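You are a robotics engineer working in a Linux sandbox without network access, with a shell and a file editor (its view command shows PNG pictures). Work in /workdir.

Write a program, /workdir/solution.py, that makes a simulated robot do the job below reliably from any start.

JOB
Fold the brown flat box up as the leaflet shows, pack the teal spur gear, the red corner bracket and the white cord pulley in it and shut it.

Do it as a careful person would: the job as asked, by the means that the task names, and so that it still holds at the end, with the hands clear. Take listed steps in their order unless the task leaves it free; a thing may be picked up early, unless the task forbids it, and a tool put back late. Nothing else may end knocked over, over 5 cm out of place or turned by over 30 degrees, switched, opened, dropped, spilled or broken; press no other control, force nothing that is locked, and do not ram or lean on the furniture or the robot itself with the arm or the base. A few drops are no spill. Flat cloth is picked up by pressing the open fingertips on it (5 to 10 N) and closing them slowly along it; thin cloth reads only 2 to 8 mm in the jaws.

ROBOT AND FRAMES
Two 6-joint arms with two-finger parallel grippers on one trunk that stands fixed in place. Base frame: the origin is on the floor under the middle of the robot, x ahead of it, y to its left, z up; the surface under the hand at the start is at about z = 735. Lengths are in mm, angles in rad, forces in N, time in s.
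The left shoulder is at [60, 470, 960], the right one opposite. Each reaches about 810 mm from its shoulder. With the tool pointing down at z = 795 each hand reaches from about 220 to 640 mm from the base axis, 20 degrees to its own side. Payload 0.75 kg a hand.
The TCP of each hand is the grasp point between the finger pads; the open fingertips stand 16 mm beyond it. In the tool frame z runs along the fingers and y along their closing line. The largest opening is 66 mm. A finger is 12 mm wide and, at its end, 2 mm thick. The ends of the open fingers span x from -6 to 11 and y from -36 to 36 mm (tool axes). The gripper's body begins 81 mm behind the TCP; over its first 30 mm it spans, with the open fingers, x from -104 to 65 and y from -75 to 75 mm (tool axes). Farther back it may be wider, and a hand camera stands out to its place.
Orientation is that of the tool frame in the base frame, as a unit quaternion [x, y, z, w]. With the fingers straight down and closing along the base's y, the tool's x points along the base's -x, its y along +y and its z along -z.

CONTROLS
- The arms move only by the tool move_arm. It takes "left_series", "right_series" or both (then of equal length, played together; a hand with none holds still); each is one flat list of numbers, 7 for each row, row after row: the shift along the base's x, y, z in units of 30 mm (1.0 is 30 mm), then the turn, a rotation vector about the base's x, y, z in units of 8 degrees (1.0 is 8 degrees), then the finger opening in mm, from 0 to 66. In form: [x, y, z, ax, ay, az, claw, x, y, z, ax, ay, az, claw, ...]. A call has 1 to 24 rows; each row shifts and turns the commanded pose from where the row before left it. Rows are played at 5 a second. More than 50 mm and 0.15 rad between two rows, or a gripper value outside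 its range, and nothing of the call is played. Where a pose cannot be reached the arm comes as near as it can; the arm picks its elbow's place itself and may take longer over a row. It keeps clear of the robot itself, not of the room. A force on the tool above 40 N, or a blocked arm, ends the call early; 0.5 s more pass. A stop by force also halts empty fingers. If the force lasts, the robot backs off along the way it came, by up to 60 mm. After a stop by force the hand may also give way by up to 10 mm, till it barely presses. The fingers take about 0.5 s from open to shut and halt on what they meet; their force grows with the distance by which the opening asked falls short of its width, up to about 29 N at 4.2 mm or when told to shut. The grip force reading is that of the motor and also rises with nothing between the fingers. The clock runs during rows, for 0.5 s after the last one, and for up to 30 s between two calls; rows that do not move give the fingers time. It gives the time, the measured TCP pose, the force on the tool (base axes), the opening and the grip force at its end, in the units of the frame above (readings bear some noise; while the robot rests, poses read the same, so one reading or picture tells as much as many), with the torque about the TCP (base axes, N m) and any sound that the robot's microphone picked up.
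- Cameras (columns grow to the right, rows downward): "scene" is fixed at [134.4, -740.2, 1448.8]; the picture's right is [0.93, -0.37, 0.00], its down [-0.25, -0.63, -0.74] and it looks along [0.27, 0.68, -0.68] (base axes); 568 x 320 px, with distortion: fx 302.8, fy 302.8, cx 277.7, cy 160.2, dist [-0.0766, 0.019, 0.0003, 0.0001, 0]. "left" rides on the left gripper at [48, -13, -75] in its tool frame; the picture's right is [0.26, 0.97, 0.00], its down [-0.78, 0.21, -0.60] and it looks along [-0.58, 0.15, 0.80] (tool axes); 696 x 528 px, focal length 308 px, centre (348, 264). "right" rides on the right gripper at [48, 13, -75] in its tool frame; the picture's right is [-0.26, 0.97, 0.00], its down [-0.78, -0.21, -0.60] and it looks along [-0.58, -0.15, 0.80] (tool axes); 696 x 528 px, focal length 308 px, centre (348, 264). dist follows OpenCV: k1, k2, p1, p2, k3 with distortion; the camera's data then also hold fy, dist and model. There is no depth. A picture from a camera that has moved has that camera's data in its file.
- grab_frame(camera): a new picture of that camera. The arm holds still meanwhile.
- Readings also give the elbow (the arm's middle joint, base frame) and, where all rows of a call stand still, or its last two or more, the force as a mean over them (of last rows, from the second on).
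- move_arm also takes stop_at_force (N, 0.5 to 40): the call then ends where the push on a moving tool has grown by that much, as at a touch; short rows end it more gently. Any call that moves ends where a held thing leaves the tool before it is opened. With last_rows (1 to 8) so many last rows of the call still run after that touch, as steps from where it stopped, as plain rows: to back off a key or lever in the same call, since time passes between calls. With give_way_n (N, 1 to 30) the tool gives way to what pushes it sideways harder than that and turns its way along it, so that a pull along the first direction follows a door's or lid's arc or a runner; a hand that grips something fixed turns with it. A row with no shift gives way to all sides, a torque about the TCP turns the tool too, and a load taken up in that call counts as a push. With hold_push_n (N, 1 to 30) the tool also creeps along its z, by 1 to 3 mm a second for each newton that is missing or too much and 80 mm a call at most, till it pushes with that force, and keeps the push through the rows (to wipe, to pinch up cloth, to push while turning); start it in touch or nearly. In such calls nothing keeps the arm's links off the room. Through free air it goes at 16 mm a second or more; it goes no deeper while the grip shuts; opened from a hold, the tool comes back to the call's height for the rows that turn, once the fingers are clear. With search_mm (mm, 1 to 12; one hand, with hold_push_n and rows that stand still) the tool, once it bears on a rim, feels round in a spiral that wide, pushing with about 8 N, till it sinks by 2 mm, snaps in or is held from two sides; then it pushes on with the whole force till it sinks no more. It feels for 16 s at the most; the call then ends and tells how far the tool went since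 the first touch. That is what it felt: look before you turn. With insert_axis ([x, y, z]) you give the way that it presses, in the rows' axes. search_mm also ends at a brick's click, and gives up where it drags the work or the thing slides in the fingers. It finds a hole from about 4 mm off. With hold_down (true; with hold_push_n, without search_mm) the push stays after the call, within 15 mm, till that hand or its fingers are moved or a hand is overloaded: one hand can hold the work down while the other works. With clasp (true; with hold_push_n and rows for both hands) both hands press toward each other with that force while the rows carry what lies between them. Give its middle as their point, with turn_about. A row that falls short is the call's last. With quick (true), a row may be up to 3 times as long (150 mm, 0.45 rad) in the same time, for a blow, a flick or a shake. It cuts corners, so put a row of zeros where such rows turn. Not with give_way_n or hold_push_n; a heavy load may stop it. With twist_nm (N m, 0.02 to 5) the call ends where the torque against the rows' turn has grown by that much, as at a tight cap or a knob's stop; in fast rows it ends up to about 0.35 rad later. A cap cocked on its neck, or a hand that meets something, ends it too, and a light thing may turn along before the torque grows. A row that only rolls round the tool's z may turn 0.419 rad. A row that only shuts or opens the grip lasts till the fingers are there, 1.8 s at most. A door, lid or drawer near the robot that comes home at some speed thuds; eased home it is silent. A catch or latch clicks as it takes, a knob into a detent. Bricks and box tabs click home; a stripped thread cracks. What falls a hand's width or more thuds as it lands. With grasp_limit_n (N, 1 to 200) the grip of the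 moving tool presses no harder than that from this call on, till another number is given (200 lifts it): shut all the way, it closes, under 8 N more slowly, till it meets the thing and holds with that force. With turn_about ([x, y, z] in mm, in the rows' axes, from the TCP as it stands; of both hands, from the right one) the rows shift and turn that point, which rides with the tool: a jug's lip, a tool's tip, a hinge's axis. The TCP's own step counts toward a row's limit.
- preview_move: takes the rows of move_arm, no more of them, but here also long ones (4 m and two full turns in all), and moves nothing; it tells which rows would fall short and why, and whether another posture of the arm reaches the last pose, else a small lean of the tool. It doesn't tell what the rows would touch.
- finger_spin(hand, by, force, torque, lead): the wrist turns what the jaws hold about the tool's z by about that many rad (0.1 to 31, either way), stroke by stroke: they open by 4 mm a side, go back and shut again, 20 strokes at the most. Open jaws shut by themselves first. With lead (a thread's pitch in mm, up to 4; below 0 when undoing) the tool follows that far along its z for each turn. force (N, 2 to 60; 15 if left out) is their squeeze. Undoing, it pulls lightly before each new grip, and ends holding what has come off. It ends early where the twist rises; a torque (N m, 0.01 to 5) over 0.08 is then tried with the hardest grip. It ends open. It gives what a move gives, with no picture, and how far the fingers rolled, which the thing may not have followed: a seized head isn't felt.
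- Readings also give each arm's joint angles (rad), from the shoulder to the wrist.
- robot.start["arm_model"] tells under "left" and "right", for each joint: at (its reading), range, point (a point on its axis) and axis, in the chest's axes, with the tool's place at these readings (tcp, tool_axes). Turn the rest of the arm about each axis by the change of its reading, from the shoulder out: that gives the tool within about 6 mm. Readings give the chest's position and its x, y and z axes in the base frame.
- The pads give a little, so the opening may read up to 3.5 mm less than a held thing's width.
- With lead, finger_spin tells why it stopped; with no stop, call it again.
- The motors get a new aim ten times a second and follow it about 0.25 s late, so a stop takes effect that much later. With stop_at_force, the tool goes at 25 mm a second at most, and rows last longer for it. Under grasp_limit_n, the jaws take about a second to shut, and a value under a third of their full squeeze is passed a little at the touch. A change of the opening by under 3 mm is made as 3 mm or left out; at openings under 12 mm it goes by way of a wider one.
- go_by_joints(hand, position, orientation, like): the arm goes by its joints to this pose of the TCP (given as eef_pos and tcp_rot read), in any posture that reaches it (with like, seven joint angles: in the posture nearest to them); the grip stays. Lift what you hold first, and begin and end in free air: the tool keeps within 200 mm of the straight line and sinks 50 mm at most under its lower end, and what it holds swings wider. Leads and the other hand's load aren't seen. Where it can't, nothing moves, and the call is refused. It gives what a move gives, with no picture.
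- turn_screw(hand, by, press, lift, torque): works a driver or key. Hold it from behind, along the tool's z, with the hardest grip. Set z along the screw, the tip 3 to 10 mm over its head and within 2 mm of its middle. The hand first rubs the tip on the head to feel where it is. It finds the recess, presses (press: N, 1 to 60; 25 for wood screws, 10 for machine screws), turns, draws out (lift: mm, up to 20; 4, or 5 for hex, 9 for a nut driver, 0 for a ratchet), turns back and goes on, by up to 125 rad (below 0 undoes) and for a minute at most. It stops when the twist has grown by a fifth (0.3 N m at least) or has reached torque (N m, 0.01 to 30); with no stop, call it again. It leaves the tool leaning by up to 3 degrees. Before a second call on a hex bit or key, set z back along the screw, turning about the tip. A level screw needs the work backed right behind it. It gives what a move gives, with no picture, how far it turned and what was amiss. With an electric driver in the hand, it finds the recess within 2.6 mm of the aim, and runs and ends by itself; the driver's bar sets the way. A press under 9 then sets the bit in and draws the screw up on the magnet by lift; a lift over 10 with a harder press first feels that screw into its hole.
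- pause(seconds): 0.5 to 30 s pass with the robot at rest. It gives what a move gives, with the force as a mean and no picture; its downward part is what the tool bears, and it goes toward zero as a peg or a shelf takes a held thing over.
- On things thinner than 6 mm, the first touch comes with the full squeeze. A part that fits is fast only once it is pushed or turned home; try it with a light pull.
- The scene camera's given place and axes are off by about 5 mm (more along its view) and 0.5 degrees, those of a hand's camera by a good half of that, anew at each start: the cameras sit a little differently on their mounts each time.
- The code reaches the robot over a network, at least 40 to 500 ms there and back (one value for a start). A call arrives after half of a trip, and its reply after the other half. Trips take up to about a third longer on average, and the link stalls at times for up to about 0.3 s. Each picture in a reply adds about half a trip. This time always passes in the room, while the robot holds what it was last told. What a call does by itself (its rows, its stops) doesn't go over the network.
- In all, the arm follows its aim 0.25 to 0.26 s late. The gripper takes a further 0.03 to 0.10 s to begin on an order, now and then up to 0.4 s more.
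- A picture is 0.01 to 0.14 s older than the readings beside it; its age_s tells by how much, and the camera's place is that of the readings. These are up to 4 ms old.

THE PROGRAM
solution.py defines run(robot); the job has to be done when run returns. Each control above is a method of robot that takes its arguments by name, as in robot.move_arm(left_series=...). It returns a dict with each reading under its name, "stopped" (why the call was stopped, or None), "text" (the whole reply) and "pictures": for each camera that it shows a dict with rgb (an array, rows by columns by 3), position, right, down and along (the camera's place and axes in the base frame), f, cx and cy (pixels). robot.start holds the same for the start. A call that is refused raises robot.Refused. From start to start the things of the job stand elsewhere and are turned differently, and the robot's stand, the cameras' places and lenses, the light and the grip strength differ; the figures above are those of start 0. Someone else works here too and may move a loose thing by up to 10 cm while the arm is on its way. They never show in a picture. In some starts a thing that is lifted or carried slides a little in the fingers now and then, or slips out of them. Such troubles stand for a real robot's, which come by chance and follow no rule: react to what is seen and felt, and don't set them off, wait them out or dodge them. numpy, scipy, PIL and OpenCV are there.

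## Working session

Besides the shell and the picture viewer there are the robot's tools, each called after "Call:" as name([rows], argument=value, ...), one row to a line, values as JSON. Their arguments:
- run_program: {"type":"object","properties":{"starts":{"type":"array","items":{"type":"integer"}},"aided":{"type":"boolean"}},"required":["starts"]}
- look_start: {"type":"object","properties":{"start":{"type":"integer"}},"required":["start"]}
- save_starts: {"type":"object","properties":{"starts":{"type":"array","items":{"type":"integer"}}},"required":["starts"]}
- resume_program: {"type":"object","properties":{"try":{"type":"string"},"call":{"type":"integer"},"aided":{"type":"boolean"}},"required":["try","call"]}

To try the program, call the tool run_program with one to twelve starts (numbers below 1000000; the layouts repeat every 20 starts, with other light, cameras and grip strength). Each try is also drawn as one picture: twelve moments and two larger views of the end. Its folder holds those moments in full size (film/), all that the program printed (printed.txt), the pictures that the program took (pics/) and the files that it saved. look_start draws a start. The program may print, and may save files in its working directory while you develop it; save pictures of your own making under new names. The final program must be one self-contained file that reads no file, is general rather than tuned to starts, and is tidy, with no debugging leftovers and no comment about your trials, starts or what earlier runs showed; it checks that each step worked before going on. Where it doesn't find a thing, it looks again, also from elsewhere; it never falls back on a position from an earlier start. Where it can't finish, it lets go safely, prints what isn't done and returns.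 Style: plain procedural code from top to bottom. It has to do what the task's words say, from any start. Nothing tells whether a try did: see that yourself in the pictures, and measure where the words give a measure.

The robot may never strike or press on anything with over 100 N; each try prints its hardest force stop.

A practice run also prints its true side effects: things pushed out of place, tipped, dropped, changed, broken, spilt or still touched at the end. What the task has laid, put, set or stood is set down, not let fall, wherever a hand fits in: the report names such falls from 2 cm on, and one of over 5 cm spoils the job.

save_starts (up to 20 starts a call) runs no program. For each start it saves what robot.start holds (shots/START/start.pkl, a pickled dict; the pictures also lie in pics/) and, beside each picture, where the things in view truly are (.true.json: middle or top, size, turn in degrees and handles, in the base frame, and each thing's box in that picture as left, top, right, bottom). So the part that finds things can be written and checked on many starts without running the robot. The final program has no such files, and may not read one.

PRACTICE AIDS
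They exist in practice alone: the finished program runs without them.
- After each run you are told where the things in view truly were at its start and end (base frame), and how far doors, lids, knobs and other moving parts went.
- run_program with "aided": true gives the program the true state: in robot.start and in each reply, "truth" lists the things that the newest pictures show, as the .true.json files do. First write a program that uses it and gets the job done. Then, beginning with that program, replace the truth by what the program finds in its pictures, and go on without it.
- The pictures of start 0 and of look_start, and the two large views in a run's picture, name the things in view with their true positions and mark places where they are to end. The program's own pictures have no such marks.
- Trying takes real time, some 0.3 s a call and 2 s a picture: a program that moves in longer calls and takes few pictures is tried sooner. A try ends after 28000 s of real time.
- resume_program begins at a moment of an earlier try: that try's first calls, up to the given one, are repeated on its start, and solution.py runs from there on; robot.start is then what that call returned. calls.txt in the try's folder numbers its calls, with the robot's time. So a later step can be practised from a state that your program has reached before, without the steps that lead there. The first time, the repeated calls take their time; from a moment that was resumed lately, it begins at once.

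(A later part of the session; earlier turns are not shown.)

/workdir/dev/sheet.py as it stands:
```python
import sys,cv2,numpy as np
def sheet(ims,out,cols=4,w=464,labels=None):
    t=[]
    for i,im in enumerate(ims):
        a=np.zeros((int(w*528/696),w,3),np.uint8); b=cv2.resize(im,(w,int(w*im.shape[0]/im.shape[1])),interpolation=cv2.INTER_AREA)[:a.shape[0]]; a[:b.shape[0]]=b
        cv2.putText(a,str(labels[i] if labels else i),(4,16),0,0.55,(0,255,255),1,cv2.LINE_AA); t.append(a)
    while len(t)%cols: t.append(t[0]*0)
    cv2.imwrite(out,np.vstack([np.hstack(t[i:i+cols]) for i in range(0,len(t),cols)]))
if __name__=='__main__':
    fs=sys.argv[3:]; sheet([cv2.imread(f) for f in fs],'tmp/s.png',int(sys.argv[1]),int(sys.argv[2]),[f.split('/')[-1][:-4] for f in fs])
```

Call:
resume_program(try="runs/042_start12", call=325, aided=true)

```text
start 12: the program ran to its end; ended at 803 s after 41 calls; force stops 0; side effects: none; picture: runs/043_start12/film.png
truly, at the start (base frame, mm): brown flat box middle [406.0, -68.0, 736.0], turned 167.0 degrees; teal spur gear middle [505.0, 209.0, 743.0], turned -57.0 degrees; brown flat box inside top [405.0, -69.0, 738.0], turned 167.0 degrees; red corner bracket middle [608.0, 279.0, 743.0], turned 165.0 degrees; white cord pulley middle [377.0, 234.0, 743.0], turned 77.0 degrees; brown flat box right side middle [291.0, -41.0, 736.0], turned to 0.0 degrees (shut 90.0, open 0.0); brown flat box right front ear middle [316.0, 68.0, 736.0], turned to -0.0 degrees (shut 90.0, open 0.0); brown flat box front wall middle [431.0, 43.0, 736.0], turned to -0.0 degrees (shut 90.0, open 0.0); brown flat box right back ear middle [265.0, -151.0, 736.0], turned to 0.0 degrees (shut 90.0, open 0.0); brown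 flat box wall top middle [438.0, 72.0, 736.0], turned to -0.0 degrees (shut 90.0, open 0.0); brown flat box back wall middle [380.0, -178.0, 736.0], turned to -0.0 degrees (shut 90.0, open 0.0); brown flat box inner wall middle [444.0, 100.0, 736.0], turned to -0.0 degrees (shut 90.0, open 0.0); brown flat box left side middle [521.0, -94.0, 736.0], turned to 0.0 degrees (shut 90.0, open 0.0); brown flat box left front ear middle [546.0, 15.0, 736.0], turned to -0.0 degrees (shut 90.0, open 0.0); brown flat box left back ear middle [496.0, -204.0, 736.0], turned to 0.0 degrees (shut 90.0, open 0.0); brown flat box right lid wing middle [250.0, -263.0, 736.0], turned to 0.0 degrees (shut 90.0, open 0.0)
truly, at the end (base frame, mm): brown flat box middle [362.0, 11.0, 737.0], turned 179.0 degrees; teal spur gear middle [505.0, 209.0, 743.0], turned -57.0 degrees; red corner bracket middle [608.0, 279.0, 743.0], turned 165.0 degrees; white cord pulley middle [377.0, 234.0, 743.0], turned 77.0 degrees; brown flat box wall top middle [364.0, 95.0, 790.0], turned to 81.0 degrees (shut 90.0, open 0.0); brown flat box right back ear middle [299.0, -71.0, 763.0], turned to 89.5 degrees (shut 90.0, open 0.0); brown flat box front wall middle [364.0, 98.0, 763.0], turned to 89.5 degrees (shut 90.0, open 0.0); brown flat box inner wall middle [364.0, 91.0, 764.0], turned to 98.1 degrees (shut 90.0, open 0.0); brown flat box back wall middle [361.0, -76.0, 763.0], turned to 88.6 degrees (shut 90.0, open 0.0); brown flat box lid flap middle [364.0, 87.0, 761.0], turned to 86.2 degrees (shut 90.0, open 0.0); brown flat box right side middle [271.0, 13.0, 763.0], turned to 89.6 degrees (shut 90.0, open 0.0); brown flat box right lid wing middle [277.0, 9.0, 766.0], turned to 95.7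 degrees (shut 90.0, open 0.0); brown flat box lid middle [362.0, 5.0, 786.0], turned to 93.7 degrees (shut 90.0, open 0.0); brown flat box left side middle [454.0, 10.0, 763.0], turned to 89.6 degrees (shut 90.0, open 0.0)
truly, parts that move: brown flat box right side turns from 90 (shut) to 0 (open) degrees: 0 at the start, 0 to 89.6 on the way, 89.6 at the end; brown flat box right front ear turns from 90 (shut) to 0 (open) degrees: -0 at the start, -0 to -0 on the way, -0 at the end; brown flat box front wall turns from 90 (shut) to 0 (open) degrees: -0 at the start, -0 to 90.5 on the way, 89.5 at the end; brown flat box right back ear turns from 90 (shut) to 0 (open) degrees: 0 at the start, 0 to 90.3 on the way, 89.5 at the end; brown flat box wall top turns from 90 (shut) to 0 (open) degrees: -0 at the start, -0 to 81 on the way, 81 at the end; brown flat box back wall turns from 90 (shut) to 0 (open) degrees: -0 at the start, -0 to 90.5 on the way, 88.6 at the end; brown flat box inner wall turns from 90 (shut) to 0 (open) degrees: -0 at the start, -0 to 99.4 on the way, 98.1 at the end; brown flat box left side turns from 90 (shut) to 0 (open) degrees: 0 at the start, 0 to 89.6 on the way, 89.6 at the end
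```

```bash
cd /workdir && cat $(ls -d runs/* | tail -1)/dbg.txt | sed 's/FS89[^]]* IW99?*//g'
```

```text
behind r 0.1,-300.0,75.7 e -0.1,0.5,0.3 F6 l 0.2,77.3,56.7 e -0.2,2.7,0.9 F22 T[366,-11,-1  BW38 L16 FW97 NW96 FL57]
upright r -2.1,-84.2,70.8 e 2.1,-0.7,2.9 F9 l 0.2,77.1,56.5 e -0.2,2.9,1.1 F19 T[366,-11,-1 FS89 NS89 FFE90? FBE90 NFE90? NBE90 FW90 WT81 IW98 BW90 L29 FW97 NW96 FL57]
tipped r -1.8,-72.7,62.2 e 1.8,-0.1,3.8 F9 l 0.4,76.9,56.6 e -0.4,3.1,1.0 F21 T[366,-11,-1 FS89 NS89 FFE90? FBE90 NFE90? NBE90 FW90 WT81 IW98 BW90 L46 FW97 NW96 FL57]
tipped r 0.6,-69.2,49.3 e -0.6,5.7,6.2 F14 l 0.4,76.9,56.6 e -0.4,3.1,1.0 F22 T[366,-11,-1 FS89 NS89 FFE90? FBE90 NFE90? NBE90 FW90 WT81 IW98 BW90 L63 FW97 NW96 FL57]
off r -3.3,-62.5,51.1 e 3.3,-1.0,4.4 F8 l 0.9,140.3,78.4 e -0.9,-0.3,-0.8 F9 T[362,-2,-2 FS89 NS89? FFE90? FBE90 NFE90? NBE90 FW90 WT81 IW98 BW90 L60 FW97 NW96 FL57]
== checkpoint tipped call 12
above r -3.2,-62.0,51.2 e 3.2,-1.5,4.4 F7 l -0.3,55.7,151.8 e 0.3,-0.2,-0.1 F4 T[363,0,-2 FS89 NS89 FFE90? FBE90 NFE90? NBE90 FW90? WT81? IW98? BW90 L58 FW97 NW96 FL57]
taken r -3.4,-61.8,50.0 e 3.4,-1.7,5.5 F5 l 1.4,66.1,103.9 e -1.4,-1.1,-0.3 F13 T[363,-3,-2 FS89 NS89 FFE90? FBE90 NFE90? NBE90 FW90? WT81? IW98? BW90 L70 FW97 NW96 FL58]
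braced r -2.4,-67.3,66.6 e 2.4,-1.8,2.4 F5 l 1.3,66.3,104.0 e -1.3,-1.3,-0.4 F11 T[363,-3,-2 FS89 NS89 FFE90? FBE90 NFE90? NBE90 FW90? WT81? IW98? BW90 L70 FW97 NW96 FL58]
('flap', 81, 37.0) r -3.0,-66.7,66.8 e 3.0,-2.4,2.3 F10 l -0.3,62.4,98.5 e 0.3,-0.9,1.6 F9 T[362,-7,-1 FS89 NS89 FFE90? FBE90 NFE90? NBE90 FW90? WT81? IW98? BW89 L73 FW97 NW96 FL79]
('flap', 97, 33.6) r -2.4,-66.3,66.7 e 2.4,-2.7,2.3 F9 l -0.8,57.1,99.4 e 0.8,1.4,-0.7 F9 T[362,-5,-1 FS89 NS89 FFE90? FBE89 NFE90? NBE89 FW90 WT81 IW98 BW86 L75 FW97 NW96 FL104]
('flap', 106, 31.2) r -2.7,-65.9,66.8 e 2.7,-3.1,2.2 F8 l -1.1,52.6,100.9 e 1.1,4.1,-2.6 F8 T[361,-4,-1 FS89 NS89 FFE90? FBE89 NFE90? NBE89 FW90 WT81 IW98 BW86 L73 FW97 NW96 FL120]
in r -7.3,-61.2,67.8 e 7.3,-7.9,1.2 F7 l -7.0,53.3,72.4 e 7.0,9.2,-4.8 F5 T[358,0,0 FS89 NS89 FFE90? FBE89 NFE90? NBE89 FW90 WT81 IW98 BW87 L81 FW97 NW96 FL134]
freed r -6.5,-60.9,68.4 e 6.5,-8.1,0.6 F3 l -0.9,81.9,67.0 e 0.9,0.8,-0.0 F11 T[362,11,-1 FS89 NS89 FFE90? FBE89 NFE90? NBE89 FW90 WT81 IW98 BW88 L82 FW97 NW96 FL94]
('pressed', 2) r -6.4,-60.9,68.3 e 6.4,-8.1,0.7 F2 l 0.2,86.4,46.6 e -0.2,-0.5,0.8 F8 T[362,12,-1 FS89 NS89 FFE90? FBE90 NFE90? NBE90 FW90 WT81 IW98 BW89 L92 FW97 NW96 FL88]
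('pressed', 6) r -6.3,-61.0,68.3 e 6.3,-8.0,0.7 F3 l 0.4,87.1,43.3 e -0.4,-1.3,4.2 F4 T[362,12,-1 FS90 NS90 FFE90? FBE90 NFE90? NBE90 FW90 WT81 IW98 BW89 L93 FW97 NW96 FL87]
('pressed', 10) r -6.2,-61.0,68.2 e 6.2,-8.0,0.8 F2 l 0.4,86.7,43.0 e -0.4,-0.8,4.4 F11 T[362,12,-1 FS90 NS90 FFE90? FBE90 NFE90? NBE90 FW90 WT81 IW98 BW89 L94 FW97 NW96 FL86]
right gone l 0.1,86.4,43.1 e -0.1,-0.6,4.4 F11 T[362,12,-1 FS90 NS90 FFE90? FBE90 NFE90? NBE90 FW90 WT81 IW98 BW89 L94 FW97 NW96 FL86]
CL shut
T[362,11,-1 FS90 NS90 FFE90? FBE90 NFE90? NBE90 FW90 WT81 IW98 BW89 L94 FW97 NW96 FL86]
peek 13 T[362,11,-1 FS90 NS90 FFE90? FBE90 NFE90? NBE90 FW90 WT81 IW98 BW89 L94 FW97 NW96 FL86]
T[362,11,-1 FS90 NS90 FFE90? FBE90 NFE90? NBE90 FW90 WT81 IW98 BW89 L94 FW97 NW96 FL86]
real 248 calls 41
```

```bash
cd /workdir
python3 dev/sheet.py 3 464 $(ls runs/043_start12/pics/*left.png | tail -9)
```

```text
(no output)
```

View /workdir/tmp/s.png

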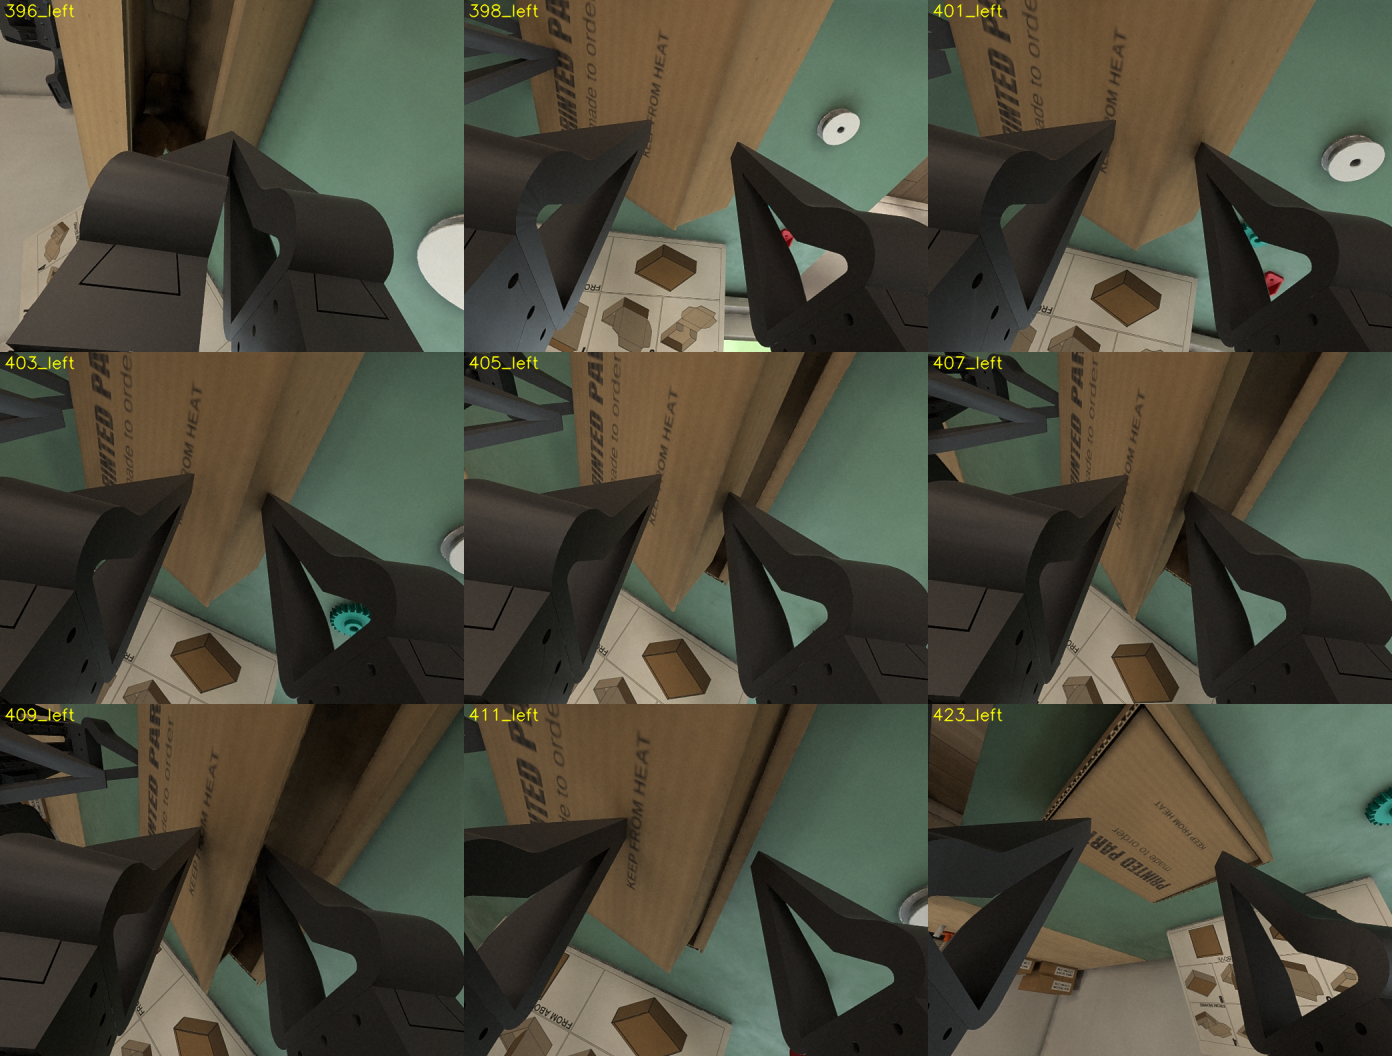

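```bash
cd /workdir && ls && ls src dev && wc -l src/*.py dev/hooks.py
```

```text
__pycache__
dev
dry.sh
mk.sh
pics
runs
shots
solution.py
src
start0
tmp
dev:
base0.py
base1.py
base2.py
base3.py
cal10.py
calib_off.py
d1.py
d2.py
d3.py
d4.py
d5.py
d6.py
d7.py
d8.py
d9.py
dry.py
e1.py
e2.py
e3.py
e4.py
e5.py
e6.py
e7.py
e8.py
e9.py
flatfit.py
hooks.py
kin.py
lay.py
ortho.py
sheet.py
x1.py
x10.py
x2.py
x3.py
x4.py
x5.py
x6.py
x7.py
x8.py
x9.py

src:
a_arm.py
b_move.py
c_see.py
d_cal.py
e_fold.py
f_steps.py
g_lid.py
h_shut.py
  130 src/a_arm.py
  104 src/b_move.py
  317 src/c_see.py
   55 src/d_cal.py
  214 src/e_fold.py
   95 src/f_steps.py
   72 src/g_lid.py
   65 src/h_shut.py
   61 dev/hooks.py
 1113 total
```

```bash
cd /workdir && cat src/a_arm.py src/b_move.py
```

```text
"""Fold the flat mailer box, pack the three parts in it and shut it.

Lengths are in mm, forces in N.  Angles are in degrees where a step names them and in rad in the
estimate.  The box frame lies on the table under the middle of the box's floor: Y points to the
front wall, X to the side that is far from the robot, Z up.
"""
import re
from types import SimpleNamespace

import cv2
import numpy as np
from scipy.ndimage import map_coordinates
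from scipy.spatial.transform import Rotation

S = SimpleNamespace()  # all that the program knows, filled in by begin()
HANDS = ('left', 'right')
TABLE = 735.0
DEG = np.pi / 180

# ---------------------------------------------------------------- geometry of the arms

MIRROR = {'left': -1.0, 'right': 1.0}
SHOULDER = {'left': np.array([60.0, 470, 960]), 'right': np.array([60.0, -470, 960])}
UPPER_ARM, FOREARM, HAND = np.array([59.55, 0, 300]), 300.0, 199.8
JOINT_MIN = np.array([-3.0, -1.75, 0.36, -3.0, -1.8, -3.0])
JOINT_MAX = np.array([3.0, 1.19, 3.05, 3.0, 2.15, 3.0])
TIP = np.array([3.4, 0, 15.3])  # middle of the shut fingertips' end, tool frame
OPEN = 66.0


def rot(vector):
    return cv2.Rodrigues(np.array(vector, float))[0]


def unrot(R):
    return Rotation.from_matrix(R).as_rotvec()


def rot_y(a):
    return rot([0, a, 0])


def rot_z(a):
    return rot([0, 0, a])


def unit(v):
    return np.array(v, float) / np.linalg.norm(v)


def chain(hand, q):
    """TCP, tool axes, and a point and the axis of each joint."""
    m, shoulder = MIRROR[hand], SHOULDER[hand]
    R0 = rot_z(m * q[0])
    R1 = R0 @ rot_y(q[1])
    R2 = R1 @ rot_y(q[2])
    R3 = R2 @ rot_z(m * q[3])
    R4 = R3 @ rot_y(q[4])
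    R5 = R4 @ rot_z(m * q[5])
    elbow = shoulder + R1 @ UPPER_ARM
    wrist = elbow + FOREARM * R2[:, 2]
    points = np.array([shoulder, shoulder, elbow, wrist, wrist, wrist])
    axes = np.array([[0, 0, m], R0[:, 1], R1[:, 1], m * R2[:, 2], R3[:, 1], m * R4[:, 2]])
    return wrist + HAND * R5[:, 2], R5, points, axes


def jacobian(hand, q):
    tcp, _, points, axes = chain(hand, q)
    return np.vstack([np.cross(axes, tcp - points).T, axes.T])


def inverse(hand, tcp, R):
    """Joint angles for a TCP pose, with the arm stretched toward it if it lies too far."""
    m, w = MIRROR[hand], tcp - HAND * R[:, 2] - SHOULDER[hand]
    upper, crank = np.linalg.norm(UPPER_ARM), np.arctan2(UPPER_ARM[0], UPPER_ARM[2])
    bend = np.arccos(np.clip((w @ w - upper ** 2 - FOREARM ** 2) / (2 * upper * FOREARM), -1, 1))
    q1 = (np.arctan2(np.hypot(w[0], w[1]), w[2]) - crank
          - np.arctan2(FOREARM * np.sin(bend), upper + FOREARM * np.cos(bend)))
    waist = np.arctan2(w[1], w[0])
    M = (rot_z(waist) @ rot_y(q1 + bend + crank)).T @ R
    return np.array([m * waist, q1, bend + crank, m * np.arctan2(M[1, 2], M[0, 2]),
                     np.arccos(np.clip(M[2, 2], -1, 1)), m * np.arctan2(M[2, 1], -M[2, 0])])


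def tool(yaw, lean=0.0, toward=0.0):
    """Fingers down with the camera looking along heading yaw, then the tips leant toward a heading."""
    t = toward * DEG
    return rot(lean * DEG * np.array([np.sin(t), -np.cos(t), 0])) @ rot_z(yaw * DEG) @ np.diag([-1.0, 1, -1])


# The estimate S.x (covariance S.P) holds for each arm its joints' zero errors, its base's shift and
# turn and its camera's shift and turn; then the scene camera's, the box's pose and its creases' angles.
ARM = {'left': slice(0, 18), 'right': slice(18, 36)}
SCENE, BOX, CREASES = slice(36, 42), slice(42, 45), slice(45, 59)
ARM_SPREAD = np.r_[np.array([1.2, 0.7, 0.7, 2.5, 2.5, 2.5]) * DEG, 6, 6, 3, [0.3 * DEG] * 3, 4, 4, 4, [0.3 * DEG] * 3]


def true_tool(hand, q, x):
    """Where the TCP truly is when the motors read q."""
    c = x[ARM[hand]]
    tcp, R = chain(hand, q + c[:6])[:2]
    base = rot(c[9:12])
    return SHOULDER[hand] + base @ (tcp - SHOULDER[hand]) + c[6:9], base @ R


def motor_angles(hand, tcp, R):
    c = S.x[ARM[hand]]
    base = rot(c[9:12])
    return inverse(hand, SHOULDER[hand] + base.T @ (tcp - c[6:9] - SHOULDER[hand]), base.T @ R) - c[:6]


def reachable(hand, tip, R):
    q = motor_angles(hand, tip - R @ TIP, R)
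    return bool((q > JOINT_MIN).all() and (q < JOINT_MAX).all() and q[2] > 0.5 and q[4] > 0.3)


def read_pose(hand):
    return np.array(S.reply[hand + '_eef_pos']), Rotation.from_quat(S.reply[hand + '_tcp_rot']).as_matrix()


def read_angles(hand):
    return inverse(hand, *read_pose(hand))


def where(hand):
    """True place of the point of the tool that is being steered."""
    tcp, R = true_tool(hand, read_angles(hand), S.x)
    return tcp + R @ S.point[hand]


# ---------------------------------------------------------------- moving the soft arms

STIFFNESS = np.array([82, 210, 245, 43, 82, 20]) * 1000.0  # N mm / rad
# How far the joints lag their command: a constant pose offset (6), sag under three masses, friction (6).
LAG = np.array([-1, 0, -2, 0, 0, 0, -0.6, -0.9, -0.1, 4.3, 11.3, 9, 3, 3, 4])
LAG_SPREAD = np.array([1.5, 1.5, 3, 3, 3, 7, 0.15, 0.08, 0.03, 1, 1, 1, 0.7, 0.7, 1.3])
NO_FORCE = np.zeros(3)


def lag_terms(hand, q, way):
    _, R, points, axes = chain(hand, q)
    masses = ((points[2], 2), (points[3], 3), (points[3] + 100 * R[:, 2], 6))
    weight = np.array([np.sum(axes * np.cross(p - points, [0, 0, -9.81]), 1) * (np.arange(6) < n)
                       for p, n in masses]).T
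    weight[:, 2] -= weight[:, 1]
    load = np.ones(6)
    load[1] = 0.22 + abs(weight[1] @ [1, 1.5, 1]) / 9500
    J = np.linalg.pinv(jacobian(hand, q))
    sag = weight / np.array([43, 265, 227, 10, 37, 10])[:, None]
    return np.hstack([J[:, :3], J[:, 3:] @ R / 1000, sag / 1000, np.diag(way * load) / 1000])


def learn_lag(hand):
    """After a move through free air: refine the lag model by where the arm came to rest."""
    A = lag_terms(hand, S.angles[hand], S.way[hand])
    miss = inverse(hand, *S.command[hand]) - read_angles(hand) - A @ S.lag[hand]
    if S.angles[hand][4] < 0.4 or abs(miss).max() > 0.08:
        return
    noise = np.array([1.5, 1.6, 2.2, 2.2, 2.5, 2.8]) / 1000 * np.where(abs(S.way[hand]) > 0.99, 1, 4)
    P = S.lag_cov[hand] + np.diag(LAG_SPREAD * 0.05) ** 2
    K = P @ A.T @ np.linalg.inv(A @ P @ A.T + np.diag(noise ** 2))
    S.lag[hand] = S.lag[hand] + K @ miss
    S.lag_cov[hand] = P - K @ A @ P


def take_over(hand):
    """After a stop the command is the one that bears the arm's weight where it stands."""
    q = read_angles(hand)
    S.way[hand], S.angles[hand] = np.zeros(6), q
    S.command[hand] = chain(hand, q + lag_terms(hand, q, S.way[hand]) @ S.lag[hand])[:2]
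    S.lag_cov[hand] = S.lag_cov[hand] + np.diag(np.r_[[5] * 3, [10] * 3, [0] * 9] ** 2)


def steer(hand, point):
    """From now on the aims of this hand mean this point of the tool."""
    place, R, grip, force = S.aim[hand]
    S.aim[hand] = (place + R @ (point - S.point[hand]), R, grip, force)
    S.point[hand] = np.array(point, float)


def aim(place, R, grip, force=NO_FORCE):
    return np.array(place, float), R, grip, np.array(force, float)


def blend(a, b, t):
    return aim(a[0] + (b[0] - a[0]) * t, rot(unrot(b[1] @ a[1].T) * t) @ a[1], a[2] + (b[2] - a[2]) * t,
               a[3] + (b[3] - a[3]) * t)


def row_for(hand, target):
    """One row of move_arm that makes up for the joints' lag and presses with the target's force."""
    place, R, grip, force = target
    q = motor_angles(hand, place - R @ S.point[hand], R)
    S.way[hand] = np.clip(S.way[hand] + (q - S.angles[hand]) / 0.002, -1, 1)
    S.angles[hand] = q
    torque = jacobian(hand, q).T @ np.r_[force, np.cross(R @ S.point[hand], force)]
    tcp, R = chain(hand, q + lag_terms(hand, q, S.way[hand]) @ S.lag[hand] + torque / STIFFNESS)[:2]
    shift, turn = tcp - S.command[hand][0], unrot(R @ S.command[hand][1].T)
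    part = min(1, 48 / (np.linalg.norm(shift) + 1e-9), 0.145 / (np.linalg.norm(turn) + 1e-9))
    S.command[hand] = (S.command[hand][0] + part * shift, rot(part * turn) @ S.command[hand][1])
    return [float(v) for v in np.r_[part * shift / 30, part * turn / (8 * DEG), np.clip(grip, 0, OPEN)]]


def move(step=25.0, wait=0, free=False, carrying=False, squeeze=200, **paths):
    """Lead one hand or both through aims (one, or a list), by rows of at most step mm.
    Gives False if a force, or the loss of a carried thing, ended the move."""
    paths = {h: [S.aim[h]] + (p if isinstance(p, list) else [p]) for h, p in paths.items()}
    todo = []
    for i in range(1, max(len(p) for p in paths.values())):
        legs = {h: (p[min(i - 1, len(p) - 1)], p[min(i, len(p) - 1)]) for h, p in paths.items()}
        count = max(max(np.linalg.norm(b[0] - a[0]) / step, np.linalg.norm(unrot(b[1] @ a[1].T)) / 0.1,
                        np.linalg.norm(b[3] - a[3]) / 3, abs(b[2] - a[2]) / 15) for a, b in legs.values())
        count = max(1, int(np.ceil(count - 0.01)))
        todo += [{h: blend(a, b, k / count) for h, (a, b) in legs.items()} for k in range(1, count + 1)]
    todo += todo[-1:] * wait
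    while todo:
        rows, todo = todo[:24], todo[24:]
        series = {h + '_series': sum((row_for(h, r[h]) for r in rows), []) for h in rows[0]}
        S.reply = S.robot.move_arm(grasp_limit_n=squeeze, **series)
        stopped = S.reply['stopped']
        if stopped:
            done = int((re.findall(r'row (\d+)', stopped) or [len(rows)])[0])
            todo = [{**S.aim, **row} for row in rows[done - 1:done] * 3 + rows[done:] + todo]
            for h in HANDS:
                take_over(h)
            if carrying or 'left the tool' not in stopped:
                for h in HANDS:
                    S.aim[h] = aim(where(h), true_tool(h, read_angles(h), S.x)[1], todo[0][h][2])
                return False
    for h, path in paths.items():
        S.aim[h] = path[-1]
        if free:
            learn_lag(h)
    return True
```

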